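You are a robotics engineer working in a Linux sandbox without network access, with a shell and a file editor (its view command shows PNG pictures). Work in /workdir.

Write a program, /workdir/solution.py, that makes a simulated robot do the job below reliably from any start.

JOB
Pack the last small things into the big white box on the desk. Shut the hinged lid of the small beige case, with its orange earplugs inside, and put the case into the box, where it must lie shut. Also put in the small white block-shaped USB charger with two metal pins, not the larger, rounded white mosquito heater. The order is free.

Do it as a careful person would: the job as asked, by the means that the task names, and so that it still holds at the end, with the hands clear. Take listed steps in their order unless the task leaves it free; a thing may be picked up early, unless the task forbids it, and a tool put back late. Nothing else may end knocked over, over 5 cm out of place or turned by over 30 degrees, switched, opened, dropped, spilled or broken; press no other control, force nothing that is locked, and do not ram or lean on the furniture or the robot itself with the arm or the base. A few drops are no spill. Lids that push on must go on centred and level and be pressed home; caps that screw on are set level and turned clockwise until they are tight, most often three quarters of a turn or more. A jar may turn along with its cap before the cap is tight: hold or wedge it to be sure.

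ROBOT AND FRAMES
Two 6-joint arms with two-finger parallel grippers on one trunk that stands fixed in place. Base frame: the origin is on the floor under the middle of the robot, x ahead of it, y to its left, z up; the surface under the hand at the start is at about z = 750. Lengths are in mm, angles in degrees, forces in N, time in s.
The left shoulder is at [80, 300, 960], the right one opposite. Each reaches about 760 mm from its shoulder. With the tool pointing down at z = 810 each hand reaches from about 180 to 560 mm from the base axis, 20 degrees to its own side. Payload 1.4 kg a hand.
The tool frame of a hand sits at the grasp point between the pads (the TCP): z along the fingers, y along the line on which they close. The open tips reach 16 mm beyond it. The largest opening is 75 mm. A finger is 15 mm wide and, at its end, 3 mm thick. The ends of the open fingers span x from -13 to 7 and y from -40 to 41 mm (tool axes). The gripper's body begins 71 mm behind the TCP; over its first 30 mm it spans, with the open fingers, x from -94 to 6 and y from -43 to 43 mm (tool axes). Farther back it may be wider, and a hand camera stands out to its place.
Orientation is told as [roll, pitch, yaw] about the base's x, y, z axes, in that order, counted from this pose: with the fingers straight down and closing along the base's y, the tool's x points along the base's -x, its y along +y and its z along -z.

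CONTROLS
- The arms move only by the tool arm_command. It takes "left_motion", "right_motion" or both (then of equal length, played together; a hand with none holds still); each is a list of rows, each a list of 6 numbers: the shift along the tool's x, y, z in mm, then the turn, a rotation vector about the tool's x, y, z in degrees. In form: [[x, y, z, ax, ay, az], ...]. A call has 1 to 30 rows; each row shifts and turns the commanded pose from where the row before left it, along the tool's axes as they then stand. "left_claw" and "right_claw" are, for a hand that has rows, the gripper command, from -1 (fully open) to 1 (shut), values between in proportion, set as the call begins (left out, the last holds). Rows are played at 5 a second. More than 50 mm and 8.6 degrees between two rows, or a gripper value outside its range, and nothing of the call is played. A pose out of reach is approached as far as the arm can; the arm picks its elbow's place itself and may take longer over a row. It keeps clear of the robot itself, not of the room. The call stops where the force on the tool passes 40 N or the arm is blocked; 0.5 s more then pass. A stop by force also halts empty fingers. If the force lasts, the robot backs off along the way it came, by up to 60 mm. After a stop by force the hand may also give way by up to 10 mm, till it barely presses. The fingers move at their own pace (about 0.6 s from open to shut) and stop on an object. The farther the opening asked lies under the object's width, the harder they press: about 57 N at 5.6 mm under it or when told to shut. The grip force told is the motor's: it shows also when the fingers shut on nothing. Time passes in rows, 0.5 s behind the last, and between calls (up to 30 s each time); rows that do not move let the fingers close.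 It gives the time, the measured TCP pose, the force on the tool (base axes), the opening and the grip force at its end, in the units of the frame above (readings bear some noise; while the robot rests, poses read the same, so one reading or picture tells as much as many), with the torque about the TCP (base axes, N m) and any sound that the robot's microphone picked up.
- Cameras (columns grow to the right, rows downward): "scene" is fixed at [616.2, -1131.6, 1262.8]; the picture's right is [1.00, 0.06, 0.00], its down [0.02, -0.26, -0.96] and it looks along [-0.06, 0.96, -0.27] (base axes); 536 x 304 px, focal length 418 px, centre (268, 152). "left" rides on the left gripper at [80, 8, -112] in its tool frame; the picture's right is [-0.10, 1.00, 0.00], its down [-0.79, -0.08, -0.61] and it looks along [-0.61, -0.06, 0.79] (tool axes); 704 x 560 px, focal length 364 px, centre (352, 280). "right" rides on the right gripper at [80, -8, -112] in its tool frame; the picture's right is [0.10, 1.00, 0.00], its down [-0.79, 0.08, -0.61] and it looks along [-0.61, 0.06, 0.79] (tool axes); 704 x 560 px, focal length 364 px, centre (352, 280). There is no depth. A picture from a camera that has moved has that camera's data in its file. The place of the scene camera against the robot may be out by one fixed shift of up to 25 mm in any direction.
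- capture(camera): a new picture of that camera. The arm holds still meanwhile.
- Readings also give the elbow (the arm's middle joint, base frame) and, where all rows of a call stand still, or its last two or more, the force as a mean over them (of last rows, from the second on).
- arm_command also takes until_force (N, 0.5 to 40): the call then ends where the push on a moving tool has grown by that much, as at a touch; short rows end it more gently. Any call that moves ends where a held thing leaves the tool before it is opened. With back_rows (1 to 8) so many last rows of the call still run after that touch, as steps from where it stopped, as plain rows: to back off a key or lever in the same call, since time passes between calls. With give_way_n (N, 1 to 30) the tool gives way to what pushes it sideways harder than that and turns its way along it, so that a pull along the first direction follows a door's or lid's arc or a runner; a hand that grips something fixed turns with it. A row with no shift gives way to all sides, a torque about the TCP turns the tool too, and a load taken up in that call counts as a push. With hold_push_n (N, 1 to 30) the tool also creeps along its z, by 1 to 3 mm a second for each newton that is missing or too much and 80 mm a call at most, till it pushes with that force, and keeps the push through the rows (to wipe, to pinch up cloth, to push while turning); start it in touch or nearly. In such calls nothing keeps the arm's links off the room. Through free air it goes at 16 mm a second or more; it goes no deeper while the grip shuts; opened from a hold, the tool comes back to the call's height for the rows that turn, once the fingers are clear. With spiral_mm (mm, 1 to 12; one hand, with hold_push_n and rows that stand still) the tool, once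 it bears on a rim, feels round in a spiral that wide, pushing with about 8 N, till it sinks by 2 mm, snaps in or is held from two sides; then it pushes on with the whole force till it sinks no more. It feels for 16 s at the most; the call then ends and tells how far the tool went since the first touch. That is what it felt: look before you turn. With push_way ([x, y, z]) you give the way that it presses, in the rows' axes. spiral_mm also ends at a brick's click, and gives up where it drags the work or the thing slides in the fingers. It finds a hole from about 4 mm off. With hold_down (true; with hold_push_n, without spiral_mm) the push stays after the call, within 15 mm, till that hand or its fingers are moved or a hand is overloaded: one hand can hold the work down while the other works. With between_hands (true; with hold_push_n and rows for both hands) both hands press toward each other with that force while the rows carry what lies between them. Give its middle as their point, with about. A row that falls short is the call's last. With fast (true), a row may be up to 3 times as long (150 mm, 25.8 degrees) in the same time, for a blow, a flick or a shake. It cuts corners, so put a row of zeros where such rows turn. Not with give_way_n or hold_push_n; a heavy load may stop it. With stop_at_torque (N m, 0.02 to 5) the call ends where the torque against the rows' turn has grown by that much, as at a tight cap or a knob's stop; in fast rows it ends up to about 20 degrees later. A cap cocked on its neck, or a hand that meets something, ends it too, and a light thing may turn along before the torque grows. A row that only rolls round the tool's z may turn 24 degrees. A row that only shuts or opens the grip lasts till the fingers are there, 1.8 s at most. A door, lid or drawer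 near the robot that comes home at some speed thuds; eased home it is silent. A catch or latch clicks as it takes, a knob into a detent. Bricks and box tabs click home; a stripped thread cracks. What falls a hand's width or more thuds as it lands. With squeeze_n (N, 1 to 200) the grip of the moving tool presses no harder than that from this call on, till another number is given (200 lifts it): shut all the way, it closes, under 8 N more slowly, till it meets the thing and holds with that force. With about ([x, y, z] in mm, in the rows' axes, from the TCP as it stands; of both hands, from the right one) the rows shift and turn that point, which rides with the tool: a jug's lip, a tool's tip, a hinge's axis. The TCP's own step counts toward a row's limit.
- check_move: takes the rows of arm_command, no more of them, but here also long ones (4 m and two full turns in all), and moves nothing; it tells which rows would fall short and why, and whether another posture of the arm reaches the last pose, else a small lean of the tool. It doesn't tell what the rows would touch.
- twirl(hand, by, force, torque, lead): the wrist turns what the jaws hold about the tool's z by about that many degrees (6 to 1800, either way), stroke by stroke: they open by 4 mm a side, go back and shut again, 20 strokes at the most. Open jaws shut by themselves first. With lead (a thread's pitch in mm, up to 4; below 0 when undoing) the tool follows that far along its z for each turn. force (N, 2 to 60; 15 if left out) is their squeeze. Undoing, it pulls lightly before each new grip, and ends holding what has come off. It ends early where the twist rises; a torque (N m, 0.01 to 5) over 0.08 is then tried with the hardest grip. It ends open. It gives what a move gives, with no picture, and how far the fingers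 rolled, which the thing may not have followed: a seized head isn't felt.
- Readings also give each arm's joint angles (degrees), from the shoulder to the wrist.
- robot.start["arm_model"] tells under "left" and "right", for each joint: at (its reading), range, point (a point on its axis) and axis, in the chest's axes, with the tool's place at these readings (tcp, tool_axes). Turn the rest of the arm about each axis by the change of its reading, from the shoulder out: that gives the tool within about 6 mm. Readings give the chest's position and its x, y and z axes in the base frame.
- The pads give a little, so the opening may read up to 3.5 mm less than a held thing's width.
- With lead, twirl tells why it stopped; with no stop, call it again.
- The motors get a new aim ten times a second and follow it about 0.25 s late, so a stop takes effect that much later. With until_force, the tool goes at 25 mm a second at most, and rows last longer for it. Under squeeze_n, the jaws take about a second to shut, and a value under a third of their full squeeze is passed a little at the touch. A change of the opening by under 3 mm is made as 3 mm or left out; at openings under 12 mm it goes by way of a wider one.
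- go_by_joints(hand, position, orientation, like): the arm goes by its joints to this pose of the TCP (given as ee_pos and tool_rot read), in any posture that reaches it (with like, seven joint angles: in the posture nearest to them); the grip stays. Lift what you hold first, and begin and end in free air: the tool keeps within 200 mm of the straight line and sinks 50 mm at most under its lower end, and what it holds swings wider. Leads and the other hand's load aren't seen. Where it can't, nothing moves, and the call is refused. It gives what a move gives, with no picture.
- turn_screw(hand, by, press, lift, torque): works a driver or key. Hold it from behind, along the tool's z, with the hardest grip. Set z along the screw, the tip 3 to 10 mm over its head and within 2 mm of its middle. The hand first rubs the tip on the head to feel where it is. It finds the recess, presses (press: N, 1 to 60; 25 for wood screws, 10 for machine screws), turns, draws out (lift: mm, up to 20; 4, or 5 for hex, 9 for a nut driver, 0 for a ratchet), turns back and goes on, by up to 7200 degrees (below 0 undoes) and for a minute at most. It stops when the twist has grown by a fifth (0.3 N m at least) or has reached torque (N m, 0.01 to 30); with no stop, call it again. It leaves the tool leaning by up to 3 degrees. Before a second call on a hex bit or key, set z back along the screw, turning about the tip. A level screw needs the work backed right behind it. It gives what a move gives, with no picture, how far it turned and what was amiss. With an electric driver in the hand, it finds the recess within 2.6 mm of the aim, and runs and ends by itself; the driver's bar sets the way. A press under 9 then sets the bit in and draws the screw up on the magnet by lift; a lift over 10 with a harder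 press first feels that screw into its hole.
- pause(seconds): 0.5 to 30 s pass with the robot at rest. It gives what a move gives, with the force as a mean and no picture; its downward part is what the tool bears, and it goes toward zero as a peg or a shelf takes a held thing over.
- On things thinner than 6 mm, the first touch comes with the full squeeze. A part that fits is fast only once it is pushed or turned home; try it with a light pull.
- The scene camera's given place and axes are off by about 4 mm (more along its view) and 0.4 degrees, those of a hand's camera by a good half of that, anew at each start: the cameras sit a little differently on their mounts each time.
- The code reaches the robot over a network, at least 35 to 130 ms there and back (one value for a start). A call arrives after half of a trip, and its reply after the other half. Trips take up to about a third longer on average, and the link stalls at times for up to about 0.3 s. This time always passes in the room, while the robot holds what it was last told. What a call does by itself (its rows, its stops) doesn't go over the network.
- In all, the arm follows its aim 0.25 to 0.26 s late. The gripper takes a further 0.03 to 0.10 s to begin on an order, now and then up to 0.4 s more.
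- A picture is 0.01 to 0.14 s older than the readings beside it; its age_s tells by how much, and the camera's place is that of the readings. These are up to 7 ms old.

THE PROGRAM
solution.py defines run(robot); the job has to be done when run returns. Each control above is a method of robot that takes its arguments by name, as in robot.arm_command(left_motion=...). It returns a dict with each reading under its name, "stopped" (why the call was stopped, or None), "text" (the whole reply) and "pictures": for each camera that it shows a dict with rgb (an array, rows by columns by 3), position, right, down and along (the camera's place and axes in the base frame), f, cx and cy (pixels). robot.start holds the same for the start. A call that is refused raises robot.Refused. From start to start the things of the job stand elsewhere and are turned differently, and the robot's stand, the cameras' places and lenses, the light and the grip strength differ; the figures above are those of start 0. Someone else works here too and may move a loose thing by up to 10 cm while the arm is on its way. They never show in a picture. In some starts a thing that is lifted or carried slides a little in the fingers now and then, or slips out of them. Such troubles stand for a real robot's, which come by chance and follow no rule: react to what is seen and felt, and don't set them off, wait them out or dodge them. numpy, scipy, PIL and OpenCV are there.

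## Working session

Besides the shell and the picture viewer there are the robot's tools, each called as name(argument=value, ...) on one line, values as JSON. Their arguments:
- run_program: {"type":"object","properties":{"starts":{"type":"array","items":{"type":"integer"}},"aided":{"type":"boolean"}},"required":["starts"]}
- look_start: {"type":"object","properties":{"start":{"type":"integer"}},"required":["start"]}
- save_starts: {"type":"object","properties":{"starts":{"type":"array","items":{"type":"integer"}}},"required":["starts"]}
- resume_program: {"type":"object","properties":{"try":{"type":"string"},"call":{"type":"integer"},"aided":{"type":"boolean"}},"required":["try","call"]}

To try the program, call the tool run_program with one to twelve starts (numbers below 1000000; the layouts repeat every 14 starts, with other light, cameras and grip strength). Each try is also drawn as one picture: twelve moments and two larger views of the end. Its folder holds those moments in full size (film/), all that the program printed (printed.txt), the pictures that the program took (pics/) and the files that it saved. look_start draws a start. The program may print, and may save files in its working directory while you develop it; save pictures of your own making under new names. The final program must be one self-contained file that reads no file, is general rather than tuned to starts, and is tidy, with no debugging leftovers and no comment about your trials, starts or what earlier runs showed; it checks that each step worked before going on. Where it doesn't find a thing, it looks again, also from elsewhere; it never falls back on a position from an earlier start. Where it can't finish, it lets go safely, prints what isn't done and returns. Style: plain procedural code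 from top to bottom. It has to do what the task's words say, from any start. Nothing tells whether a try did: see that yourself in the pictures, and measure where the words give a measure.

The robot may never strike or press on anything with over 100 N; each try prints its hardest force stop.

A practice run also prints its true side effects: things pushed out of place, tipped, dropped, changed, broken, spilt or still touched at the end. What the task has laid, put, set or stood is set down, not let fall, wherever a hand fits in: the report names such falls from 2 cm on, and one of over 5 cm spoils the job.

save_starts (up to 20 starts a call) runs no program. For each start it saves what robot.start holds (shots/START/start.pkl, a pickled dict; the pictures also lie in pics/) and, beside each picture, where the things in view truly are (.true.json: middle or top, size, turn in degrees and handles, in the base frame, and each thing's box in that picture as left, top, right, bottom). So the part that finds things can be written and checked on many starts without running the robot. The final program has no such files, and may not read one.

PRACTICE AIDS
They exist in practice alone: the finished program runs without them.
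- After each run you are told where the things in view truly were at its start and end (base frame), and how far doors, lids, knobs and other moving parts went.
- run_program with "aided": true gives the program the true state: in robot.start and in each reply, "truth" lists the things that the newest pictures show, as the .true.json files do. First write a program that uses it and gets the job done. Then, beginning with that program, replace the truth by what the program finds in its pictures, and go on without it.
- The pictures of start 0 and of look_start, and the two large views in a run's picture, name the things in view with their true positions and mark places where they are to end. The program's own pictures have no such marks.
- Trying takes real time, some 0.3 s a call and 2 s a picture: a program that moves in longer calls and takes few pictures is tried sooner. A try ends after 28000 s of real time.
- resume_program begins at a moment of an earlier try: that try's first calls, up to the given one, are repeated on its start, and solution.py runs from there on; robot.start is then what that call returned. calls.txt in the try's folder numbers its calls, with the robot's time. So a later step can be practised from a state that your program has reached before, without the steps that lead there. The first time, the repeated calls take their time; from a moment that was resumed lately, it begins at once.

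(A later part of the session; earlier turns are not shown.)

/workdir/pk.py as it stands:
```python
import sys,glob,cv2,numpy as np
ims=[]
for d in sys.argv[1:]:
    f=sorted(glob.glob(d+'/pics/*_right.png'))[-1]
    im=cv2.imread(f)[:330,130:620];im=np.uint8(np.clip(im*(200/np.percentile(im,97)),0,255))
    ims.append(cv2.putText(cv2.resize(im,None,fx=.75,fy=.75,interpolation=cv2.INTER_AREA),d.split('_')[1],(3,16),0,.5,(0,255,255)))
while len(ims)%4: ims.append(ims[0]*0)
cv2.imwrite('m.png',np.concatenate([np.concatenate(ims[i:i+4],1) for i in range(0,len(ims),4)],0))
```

run_program(starts=[210,211,212,213,214,215,216,217,218,219,221,223])

```text
start 210: the program ran to its end; ended at 234 s after 125 calls; force stops 0; side effects: none; picture: runs/051_start210/film.png
truly, at the start (base frame, mm): earplug case lid middle [508.0, 0.0, 785.0], turned to 100.0 degrees (shut 0.0, open 115.0); beige earplug case middle [480.0, 0.0, 757.0], turned -90.0 degrees; big white box middle [736.0, -63.0, 812.0], turned -91.0 degrees; white usb charger middle [500.0, -180.0, 763.0], turned -89.0 degrees; cap of the body lotion tube middle [637.0, -145.0, 767.0], turned -91.0 degrees; orange earplug middle [474.0, 0.0, 759.0], turned 0.0 degrees; orange earplug middle [486.0, 0.0, 759.0], turned -179.0 degrees; white tube of body lotion middle [690.0, -145.0, 760.0], turned -91.0 degrees; thick white supply flex middle [614.0, 562.0, 738.0]; pale pouch with a shower cap middle [686.0, -99.0, 759.0]; broad white shoe cloth carton middle [735.0, -186.0, 762.0], turned -91.0 degrees; cap of the hair oil bottle middle [776.0, -110.0, 765.0], turned -92.0 degrees; brown bottle of toner middle [801.0, -146.0, 765.0], turned 89.0 degrees
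truly, at the end (base frame, mm): earplug case lid middle [688.0, -109.0, 780.0], turned to -0.0 degrees (shut 0.0, open 115.0); beige earplug case middle [689.0, -107.0, 770.0], turned -88.0 degrees; big white box middle [736.0, -63.0, 812.0], turned -91.0 degrees; white usb charger middle [715.0, -169.0, 785.0], turned 108.0 degrees; cap of the body lotion tube middle [637.0, -145.0, 767.0], turned -90.0 degrees; white tube of body lotion middle [690.0, -145.0, 760.0], turned -90.0 degrees; orange earplug middle [679.0, -116.0, 769.0], turned -12.0 degrees; orange earplug middle [689.0, -116.0, 770.0], turned 77.0 degrees; thick white supply flex middle [614.0, 562.0, 738.0]; pale pouch with a shower cap middle [686.0, -99.0, 760.0]; broad white shoe cloth carton middle [735.0, -186.0, 762.0], turned -91.0 degrees; cap of the hair oil bottle middle [776.0, -110.0, 765.0], turned -92.0 degrees; brown bottle of toner middle [801.0, -146.0, 765.0], turned 89.0 degrees
truly, parts that move: earplug case lid turns from 0 (shut) to 115 (open) degrees: 100 at the start, -0 to 100 on the way, -0 at the end
The charger and the shut case are in the box.

start 211: the program ran to its end; ended at 230 s after 122 calls; force stops 0; side effects: none; picture: runs/051_start211/film.png
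truly, at the start (base frame, mm): earplug case lid middle [508.0, 50.0, 785.0], turned to 100.0 degrees (shut 0.0, open 115.0); beige earplug case middle [480.0, 50.0, 757.0], turned -90.0 degrees; big white box middle [736.0, -13.0, 812.0], turned -91.0 degrees; white usb charger middle [500.0, -130.0, 763.0], turned -89.0 degrees; orange earplug middle [474.0, 50.0, 759.0], turned 0.0 degrees; orange earplug middle [486.0, 50.0, 759.0], turned -179.0 degrees; white carton of cotton pads middle [668.0, 122.0, 762.0], turned -91.0 degrees; flat white carton of floss middle [733.0, 121.0, 758.0], turned -91.0 degrees; thick white supply flex middle [614.0, 612.0, 738.0]; slim white toothbrush carton middle [739.0, 53.0, 762.0], turned -91.0 degrees; cap of the shampoo tube middle [722.0, 21.0, 767.0], turned -92.0 degrees
truly, at the end (base frame, mm): earplug case lid middle [690.0, -60.0, 780.0], turned to -0.0 degrees (shut 0.0, open 115.0); beige earplug case middle [691.0, -57.0, 770.0], turned -89.0 degrees; big white box middle [736.0, -13.0, 812.0], turned -91.0 degrees; white carton of cotton pads middle [668.0, 122.0, 762.0], turned -91.0 degrees; orange earplug middle [684.0, -66.0, 769.0], turned -20.0 degrees; orange earplug middle [701.0, -66.0, 770.0], turned -166.0 degrees; flat white carton of floss middle [733.0, 121.0, 758.0], turned -91.0 degrees; thick white supply flex middle [614.0, 612.0, 738.0]; slim white toothbrush carton middle [739.0, 53.0, 762.0], turned -91.0 degrees; cap of the shampoo tube middle [722.0, 21.0, 767.0], turned -92.0 degrees
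truly, parts that move: earplug case lid turns from 0 (shut) to 115 (open) degrees: 100 at the start, -0 to 100 on the way, -0 at the end; red switch of the socket block turns from -12 (shut) to 12 (open) degrees: -12 at the start, -12 to -12 on the way, -12 at the end
The charger and the shut case are in the box.

start 212: the program ran to its end; ended at 214 s after 124 calls; force stops 0; side effects: none; picture: runs/051_start212/film.png
truly, at the start (base frame, mm): earplug case lid middle [508.0, 50.0, 785.0], turned to 100.0 degrees (shut 0.0, open 115.0); beige earplug case middle [480.0, 50.0, 757.0], turned -90.0 degrees; big white box middle [736.0, -13.0, 812.0], turned -91.0 degrees; white usb charger middle [500.0, -130.0, 763.0], turned -89.0 degrees; orange earplug middle [474.0, 50.0, 759.0], turned 0.0 degrees; orange earplug middle [486.0, 50.0, 759.0], turned -179.0 degrees; cap of the body lotion tube middle [637.0, -95.0, 767.0], turned -91.0 degrees; white tube of body lotion middle [690.0, -95.0, 760.0], turned -91.0 degrees; broad white shoe cloth carton middle [735.0, -136.0, 762.0], turned -91.0 degrees; pale pouch with a shower cap middle [686.0, -49.0, 759.0]; thick white supply flex middle [614.0, 612.0, 738.0]
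truly, at the end (base frame, mm): earplug case lid middle [682.0, -62.0, 779.0], turned to -0.0 degrees (shut 0.0, open 115.0); beige earplug case middle [682.0, -59.0, 769.0], turned -90.0 degrees; big white box middle [735.0, -13.0, 812.0], turned -91.0 degrees; white usb charger middle [712.0, -122.0, 785.0], turned 116.0 degrees; cap of the body lotion tube middle [636.0, -96.0, 767.0], turned -90.0 degrees; white tube of body lotion middle [689.0, -96.0, 760.0], turned -90.0 degrees; orange earplug middle [682.0, -68.0, 768.0], turned 95.0 degrees; orange earplug middle [692.0, -67.0, 768.0], turned -174.0 degrees; broad white shoe cloth carton middle [733.0, -136.0, 762.0], turned -91.0 degrees; pale pouch with a shower cap middle [685.0, -48.0, 759.0]; thick white supply flex middle [614.0, 612.0, 738.0]
truly, parts that move: earplug case lid turns from 0 (shut) to 115 (open) degrees: 100 at the start, -0 to 100 on the way, -0 at the end
The charger and the shut case are in the box.

start 213: the program ran to its end; ended at 232 s after 126 calls; force stops 0; side effects: none; picture: runs/051_start213/film.png
truly, at the start (base frame, mm): earplug case lid middle [508.0, 50.0, 785.0], turned to 100.0 degrees (shut 0.0, open 115.0); beige earplug case middle [480.0, 50.0, 757.0], turned -90.0 degrees; big white box middle [736.0, -13.0, 812.0], turned -91.0 degrees; white usb charger middle [500.0, -130.0, 763.0], turned -89.0 degrees; orange earplug middle [474.0, 50.0, 759.0], turned 0.0 degrees; orange earplug middle [486.0, 50.0, 759.0], turned -179.0 degrees; white carton of cotton pads middle [668.0, 122.0, 762.0], turned -91.0 degrees; thick white supply flex middle [614.0, 612.0, 738.0]
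truly, at the end (base frame, mm): earplug case lid middle [700.0, -54.0, 782.0], turned to -0.0 degrees (shut 0.0, open 115.0); beige earplug case middle [702.0, -54.0, 772.0], turned -91.0 degrees; big white box middle [736.0, -13.0, 812.0], turned -91.0 degrees; white carton of cotton pads middle [668.0, 122.0, 762.0], turned -91.0 degrees; orange earplug middle [693.0, -63.0, 772.0], turned -18.0 degrees; orange earplug middle [692.0, -46.0, 771.0], turned 180.0 degrees; thick white supply flex middle [614.0, 612.0, 738.0]
truly, parts that move: earplug case lid turns from 0 (shut) to 115 (open) degrees: 100 at the start, -0 to 100 on the way, -0 at the end; red switch of the socket block turns from -12 (shut) to 12 (open) degrees: -12 at the start, -12 to -12 on the way, -12 at the end
The charger and the shut case are in the box.

start 214: the program ran to its end; ended at 265 s after 144 calls; force stops 0; side effects: none; picture: runs/051_start214/film.png
truly, at the start (base frame, mm): earplug case lid middle [508.0, 50.0, 785.0], turned to 100.0 degrees (shut 0.0, open 115.0); beige earplug case middle [480.0, 50.0, 757.0], turned -90.0 degrees; big white box middle [736.0, -13.0, 812.0], turned -91.0 degrees; white usb charger middle [500.0, -130.0, 763.0], turned -89.0 degrees; orange earplug middle [474.0, 50.0, 759.0], turned 0.0 degrees; orange earplug middle [486.0, 50.0, 759.0], turned -179.0 degrees; white carton of cotton pads middle [668.0, 122.0, 762.0], turned -91.0 degrees; flat white carton of floss middle [733.0, 121.0, 758.0], turned -91.0 degrees; thick white supply flex middle [614.0, 612.0, 738.0]; slim white toothbrush carton middle [739.0, 53.0, 762.0], turned -91.0 degrees
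truly, at the end (base frame, mm): earplug case lid middle [693.0, -59.0, 782.0], turned to -0.0 degrees (shut 0.0, open 115.0); beige earplug case middle [695.0, -57.0, 772.0], turned -87.0 degrees; big white box middle [736.0, -13.0, 812.0], turned -91.0 degrees; white carton of cotton pads middle [668.0, 122.0, 762.0], turned -91.0 degrees; orange earplug middle [689.0, -66.0, 771.0], turned -14.0 degrees; orange earplug middle [684.0, -52.0, 773.0], turned -166.0 degrees; flat white carton of floss middle [733.0, 121.0, 758.0], turned -91.0 degrees; thick white supply flex middle [614.0, 612.0, 738.0]; slim white toothbrush carton middle [739.0, 53.0, 762.0], turned -91.0 degrees
truly, parts that move: earplug case lid turns from 0 (shut) to 115 (open) degrees: 100 at the start, -0 to 100 on the way, -0 at the end; red switch of the socket block turns from -12 (shut) to 12 (open) degrees: -12 at the start, -12 to -12 on the way, -12 at the end
The charger and the shut case are in the box.

start 215: the program ran to its end; ended at 226 s after 122 calls; force stops 0; side effects: none; picture: runs/051_start215/film.png
truly, at the start (base frame, mm): earplug case lid middle [508.0, 50.0, 785.0], turned to 100.0 degrees (shut 0.0, open 115.0); beige earplug case middle [480.0, 50.0, 757.0], turned -90.0 degrees; big white box middle [736.0, -13.0, 812.0], turned -91.0 degrees; white usb charger middle [500.0, -130.0, 763.0], turned -89.0 degrees; orange earplug middle [474.0, 50.0, 759.0], turned 0.0 degrees; orange earplug middle [486.0, 50.0, 759.0], turned -179.0 degrees; white carton of cotton pads middle [668.0, 122.0, 762.0], turned -91.0 degrees; flat white carton of floss middle [733.0, 121.0, 758.0], turned -91.0 degrees; pale pouch with a shower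 cap middle [686.0, -49.0, 759.0]; thick white supply flex middle [614.0, 612.0, 738.0]; slim white toothbrush carton middle [739.0, 53.0, 762.0], turned -91.0 degrees; cap of the shampoo tube middle [722.0, 21.0, 767.0], turned -92.0 degrees
truly, at the end (base frame, mm): earplug case lid middle [694.0, -59.0, 780.0], turned to -0.0 degrees (shut 0.0, open 115.0); beige earplug case middle [695.0, -56.0, 770.0], turned -85.0 degrees; big white box middle [736.0, -13.0, 812.0], turned -91.0 degrees; white carton of cotton pads middle [668.0, 122.0, 762.0], turned -91.0 degrees; orange earplug middle [685.0, -66.0, 768.0], turned -14.0 degrees; flat white carton of floss middle [733.0, 121.0, 758.0], turned -91.0 degrees; orange earplug middle [699.0, -65.0, 770.0], turned -169.0 degrees; pale pouch with a shower cap middle [686.0, -47.0, 759.0]; thick white supply flex middle [614.0, 612.0, 738.0]; slim white toothbrush carton middle [739.0, 53.0, 762.0], turned -91.0 degrees; cap of the shampoo tube middle [722.0, 21.0, 767.0], turned -92.0 degrees
truly, parts that move: earplug case lid turns from 0 (shut) to 115 (open) degrees: 100 at the start, -0 to 100 on the way, -0 at the end
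The charger and the shut case are in the box.

start 216: the program ran to its end; ended at 219 s after 124 calls; force stops 0; side effects: none; picture: runs/051_start216/film.png
truly, at the start (base frame, mm): earplug case lid middle [508.0, 50.0, 785.0], turned to 100.0 degrees (shut 0.0, open 115.0); beige earplug case middle [480.0, 50.0, 757.0], turned -90.0 degrees; big white box middle [736.0, -13.0, 812.0], turned -91.0 degrees; white usb charger middle [500.0, -130.0, 763.0], turned -89.0 degrees; orange earplug middle [474.0, 50.0, 759.0], turned 0.0 degrees; orange earplug middle [486.0, 50.0, 759.0], turned -179.0 degrees; white carton of cotton pads middle [668.0, 122.0, 762.0], turned -91.0 degrees; flat white carton of floss middle [733.0, 121.0, 758.0], turned -91.0 degrees; thick white supply flex middle [614.0, 612.0, 738.0]; slim white toothbrush carton middle [739.0, 53.0, 762.0], turned -91.0 degrees; cap of the shampoo tube middle [722.0, 21.0, 767.0], turned -92.0 degrees
truly, at the end (base frame, mm): earplug case lid middle [687.0, -60.0, 780.0], turned to -0.0 degrees (shut 0.0, open 115.0); beige earplug case middle [688.0, -58.0, 770.0], turned -89.0 degrees; big white box middle [736.0, -13.0, 812.0], turned -91.0 degrees; white carton of cotton pads middle [668.0, 122.0, 762.0], turned -91.0 degrees; orange earplug middle [692.0, -67.0, 770.0], turned 166.0 degrees; orange earplug middle [685.0, -55.0, 772.0], turned 0.0 degrees; flat white carton of floss middle [733.0, 121.0, 758.0], turned -91.0 degrees; thick white supply flex middle [614.0, 612.0, 738.0]; slim white toothbrush carton middle [739.0, 53.0, 762.0], turned -91.0 degrees; cap of the shampoo tube middle [722.0, 21.0, 767.0], turned -92.0 degrees
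truly, parts that move: earplug case lid turns from 0 (shut) to 115 (open) degrees: 100 at the start, -0 to 100 on the way, -0 at the end; red switch of the socket block turns from -12 (shut) to 12 (open) degrees: -12 at the start, -12 to -12 on the way, -12 at the end
The charger and the shut case are in the box.

start 217: the program ran to its end; ended at 240 s after 123 calls; force stops 0; side effects: none; picture: runs/051_start217/film.png
truly, at the start (base frame, mm): earplug case lid middle [508.0, 50.0, 785.0], turned to 100.0 degrees (shut 0.0, open 115.0); beige earplug case middle [480.0, 50.0, 757.0], turned -90.0 degrees; big white box middle [736.0, -13.0, 812.0], turned -91.0 degrees; white usb charger middle [500.0, -130.0, 763.0], turned -89.0 degrees; orange earplug middle [474.0, 50.0, 759.0], turned 0.0 degrees; orange earplug middle [486.0, 50.0, 759.0], turned -179.0 degrees; cap of the body lotion tube middle [637.0, -95.0, 767.0], turned -91.0 degrees; white tube of body lotion middle [690.0, -95.0, 760.0], turned -91.0 degrees; broad white shoe cloth carton middle [735.0, -136.0, 762.0], turned -91.0 degrees; pale pouch with a shower cap middle [686.0, -49.0, 759.0]; thick white supply flex middle [614.0, 612.0, 738.0]; cap of the shampoo tube middle [722.0, 21.0, 767.0], turned -92.0 degrees
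truly, at the end (base frame, mm): earplug case lid middle [698.0, -60.0, 781.0], turned to -0.0 degrees (shut 0.0, open 115.0); beige earplug case middle [699.0, -57.0, 771.0], turned -86.0 degrees; big white box middle [736.0, -13.0, 812.0], turned -91.0 degrees; white usb charger middle [718.0, -118.0, 785.0], turned 105.0 degrees; cap of the body lotion tube middle [637.0, -95.0, 767.0], turned -91.0 degrees; white tube of body lotion middle [690.0, -95.0, 760.0], turned -91.0 degrees; orange earplug middle [690.0, -66.0, 769.0], turned 19.0 degrees; broad white shoe cloth carton middle [735.0, -136.0, 762.0], turned -91.0 degrees; pale pouch with a shower cap middle [686.0, -48.0, 760.0]; orange earplug middle [708.0, -65.0, 771.0], turned -164.0 degrees; thick white supply flex middle [614.0, 612.0, 738.0]; cap of the shampoo tube middle [722.0, 21.0, 767.0], turned -92.0 degrees
truly, parts that move: earplug case lid turns from 0 (shut) to 115 (open) degrees: 100 at the start, -0 to 100 on the way, -0 at the end
The charger and the shut case are in the box.

start 218: the program ran to its end; ended at 242 s after 122 calls; force stops 0; side effects: beige earplug case was let fall 2 cm into its place; picture: runs/051_start218/film.png
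truly, at the start (base frame, mm): earplug case lid middle [508.0, 50.0, 785.0], turned to 100.0 degrees (shut 0.0, open 115.0); beige earplug case middle [480.0, 50.0, 757.0], turned -90.0 degrees; big white box middle [736.0, -13.0, 812.0], turned -91.0 degrees; white usb charger middle [500.0, -130.0, 763.0], turned -89.0 degrees; orange earplug middle [474.0, 50.0, 759.0], turned 0.0 degrees; orange earplug middle [486.0, 50.0, 759.0], turned -179.0 degrees; cap of the body lotion tube middle [637.0, -95.0, 767.0], turned -91.0 degrees; white tube of body lotion middle [690.0, -95.0, 760.0], turned -91.0 degrees; broad white shoe cloth carton middle [735.0, -136.0, 762.0], turned -91.0 degrees; pale pouch with a shower cap middle [686.0, -49.0, 759.0]; thick white supply flex middle [614.0, 612.0, 738.0]
truly, at the end (base frame, mm): earplug case lid middle [698.0, -58.0, 782.0], turned to -0.0 degrees (shut 0.0, open 115.0); beige earplug case middle [700.0, -57.0, 771.0], turned -90.0 degrees; big white box middle [736.0, -13.0, 812.0], turned -91.0 degrees; white usb charger middle [718.0, -120.0, 785.0], turned 112.0 degrees; cap of the body lotion tube middle [637.0, -95.0, 767.0], turned -91.0 degrees; white tube of body lotion middle [690.0, -95.0, 760.0], turned -91.0 degrees; orange earplug middle [689.0, -66.0, 770.0], turned -8.0 degrees; broad white shoe cloth carton middle [735.0, -135.0, 762.0], turned -91.0 degrees; orange earplug middle [697.0, -66.0, 771.0], turned 39.0 degrees; pale pouch with a shower cap middle [686.0, -49.0, 759.0]; thick white supply flex middle [614.0, 612.0, 738.0]
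truly, parts that move: earplug case lid turns from 0 (shut) to 115 (open) degrees: 100 at the start, -0 to 100 on the way, -0 at the end; red switch of the socket block turns from -12 (shut) to 12 (open) degrees: -12 at the start, -12 to -12 on the way, -12 at the end
The charger and the shut case are in the box.

start 219: the program ran to its end; ended at 227 s after 123 calls; force stops 0; side effects: none; picture: runs/051_start219/film.png
truly, at the start (base frame, mm): earplug case lid middle [508.0, 50.0, 785.0], turned to 100.0 degrees (shut 0.0, open 115.0); beige earplug case middle [480.0, 50.0, 757.0], turned -90.0 degrees; big white box middle [736.0, -13.0, 812.0], turned -91.0 degrees; white usb charger middle [500.0, -130.0, 763.0], turned -89.0 degrees; orange earplug middle [474.0, 50.0, 759.0], turned 0.0 degrees; orange earplug middle [486.0, 50.0, 759.0], turned -179.0 degrees; white carton of cotton pads middle [668.0, 122.0, 762.0], turned -91.0 degrees; white tube of body lotion middle [690.0, -95.0, 760.0], turned -91.0 degrees; flat white carton of floss middle [733.0, 121.0, 758.0], turned -91.0 degrees; pale pouch with a shower cap middle [686.0, -49.0, 759.0]; thick white supply flex middle [614.0, 612.0, 738.0]; slim white toothbrush carton middle [739.0, 53.0, 762.0], turned -91.0 degrees; cap of the shampoo tube middle [722.0, 21.0, 767.0], turned -92.0 degrees
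truly, at the end (base frame, mm): earplug case lid middle [700.0, -61.0, 781.0], turned to -0.0 degrees (shut 0.0, open 115.0); beige earplug case middle [701.0, -58.0, 771.0], turned -90.0 degrees; big white box middle [736.0, -13.0, 812.0], turned -91.0 degrees; white usb charger middle [722.0, -119.0, 785.0], turned 107.0 degrees; white carton of cotton pads middle [668.0, 122.0, 762.0], turned -91.0 degrees; white tube of body lotion middle [690.0, -95.0, 760.0], turned -91.0 degrees; orange earplug middle [690.0, -67.0, 769.0], turned -21.0 degrees; orange earplug middle [699.0, -67.0, 770.0], turned 10.0 degrees; flat white carton of floss middle [733.0, 121.0, 758.0], turned -91.0 degrees; pale pouch with a shower cap middle [686.0, -49.0, 759.0]; thick white supply flex middle [614.0, 612.0, 738.0]; slim white toothbrush carton middle [739.0, 53.0, 762.0], turned -91.0 degrees; cap of the shampoo tube middle [722.0, 21.0, 767.0], turned -92.0 degrees
truly, parts that move: earplug case lid turns from 0 (shut) to 115 (open) degrees: 100 at the start, -0 to 100 on the way, -0 at the end
The charger and the shut case are in the box.

start 221: the program ran to its end; ended at 231 s after 126 calls; force stops 0; side effects: beige earplug case was let fall 2 cm into its place; picture: runs/051_start221/film.png
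truly, at the start (base frame, mm): earplug case lid middle [508.0, 50.0, 785.0], turned to 100.0 degrees (shut 0.0, open 115.0); beige earplug case middle [480.0, 50.0, 757.0], turned -90.0 degrees; big white box middle [736.0, -13.0, 812.0], turned -91.0 degrees; white usb charger middle [500.0, -130.0, 763.0], turned -89.0 degrees; orange earplug middle [474.0, 50.0, 759.0], turned 0.0 degrees; orange earplug middle [486.0, 50.0, 759.0], turned -179.0 degrees; cap of the body lotion tube middle [637.0, -95.0, 767.0], turned -91.0 degrees; white tube of body lotion middle [690.0, -95.0, 760.0], turned -91.0 degrees; broad white shoe cloth carton middle [735.0, -136.0, 762.0], turned -91.0 degrees; thick white supply flex middle [614.0, 612.0, 738.0]
truly, at the end (base frame, mm): earplug case lid middle [697.0, -59.0, 781.0], turned to -0.0 degrees (shut 0.0, open 115.0); beige earplug case middle [699.0, -57.0, 771.0], turned -94.0 degrees; big white box middle [736.0, -13.0, 812.0], turned -91.0 degrees; white usb charger middle [717.0, -122.0, 785.0], turned 116.0 degrees; cap of the body lotion tube middle [637.0, -96.0, 767.0], turned -90.0 degrees; white tube of body lotion middle [690.0, -96.0, 760.0], turned -90.0 degrees; orange earplug middle [687.0, -65.0, 770.0], turned -8.0 degrees; broad white shoe cloth carton middle [735.0, -136.0, 762.0], turned -91.0 degrees; orange earplug middle [696.0, -66.0, 770.0], turned 5.0 degrees; thick white supply flex middle [614.0, 612.0, 738.0]
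truly, parts that move: earplug case lid turns from 0 (shut) to 115 (open) degrees: 100 at the start, -0 to 100 on the way, -0 at the end; red switch of the socket block turns from -12 (shut) to 12 (open) degrees: -12 at the start, -12 to -12 on the way, -12 at the end
The charger and the shut case are in the box.

start 223: the program ran to its end; ended at 219 s after 124 calls; force stops 0; side effects: none; picture: runs/051_start223/film.png
truly, at the start (base frame, mm): earplug case lid middle [508.0, 50.0, 785.0], turned to 100.0 degrees (shut 0.0, open 115.0); beige earplug case middle [480.0, 50.0, 757.0], turned -90.0 degrees; big white box middle [736.0, -13.0, 812.0], turned -91.0 degrees; white usb charger middle [500.0, -130.0, 763.0], turned -89.0 degrees; orange earplug middle [474.0, 50.0, 759.0], turned 0.0 degrees; orange earplug middle [486.0, 50.0, 759.0], turned -179.0 degrees; white carton of cotton pads middle [668.0, 122.0, 762.0], turned -91.0 degrees; flat white carton of floss middle [733.0, 121.0, 758.0], turned -91.0 degrees; thick white supply flex middle [614.0, 612.0, 738.0]
truly, at the end (base frame, mm): earplug case lid middle [711.0, -63.0, 780.0], turned to -0.0 degrees (shut 0.0, open 115.0); beige earplug case middle [712.0, -58.0, 771.0], turned -91.0 degrees; big white box middle [736.0, -13.0, 812.0], turned -91.0 degrees; white carton of cotton pads middle [668.0, 122.0, 762.0], turned -91.0 degrees; flat white carton of floss middle [733.0, 121.0, 758.0], turned -91.0 degrees; thick white supply flex middle [614.0, 612.0, 738.0]; orange earplug middle [701.0, -67.0, 768.0], turned -94.0 degrees; orange earplug middle [715.0, -74.0, 766.0], turned -77.0 degrees
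truly, parts that move: earplug case lid turns from 0 (shut) to 115 (open) degrees: 100 at the start, -0 to 100 on the way, -0 at the end; red switch of the socket block turns from -12 (shut) to 12 (open) degrees: -12 at the start, -12 to -12 on the way, -12 at the end
The charger and the shut case are in the box.
```

```bash
cd /workdir && python3 pk.py runs/051_*
```

```text
(no output)
```

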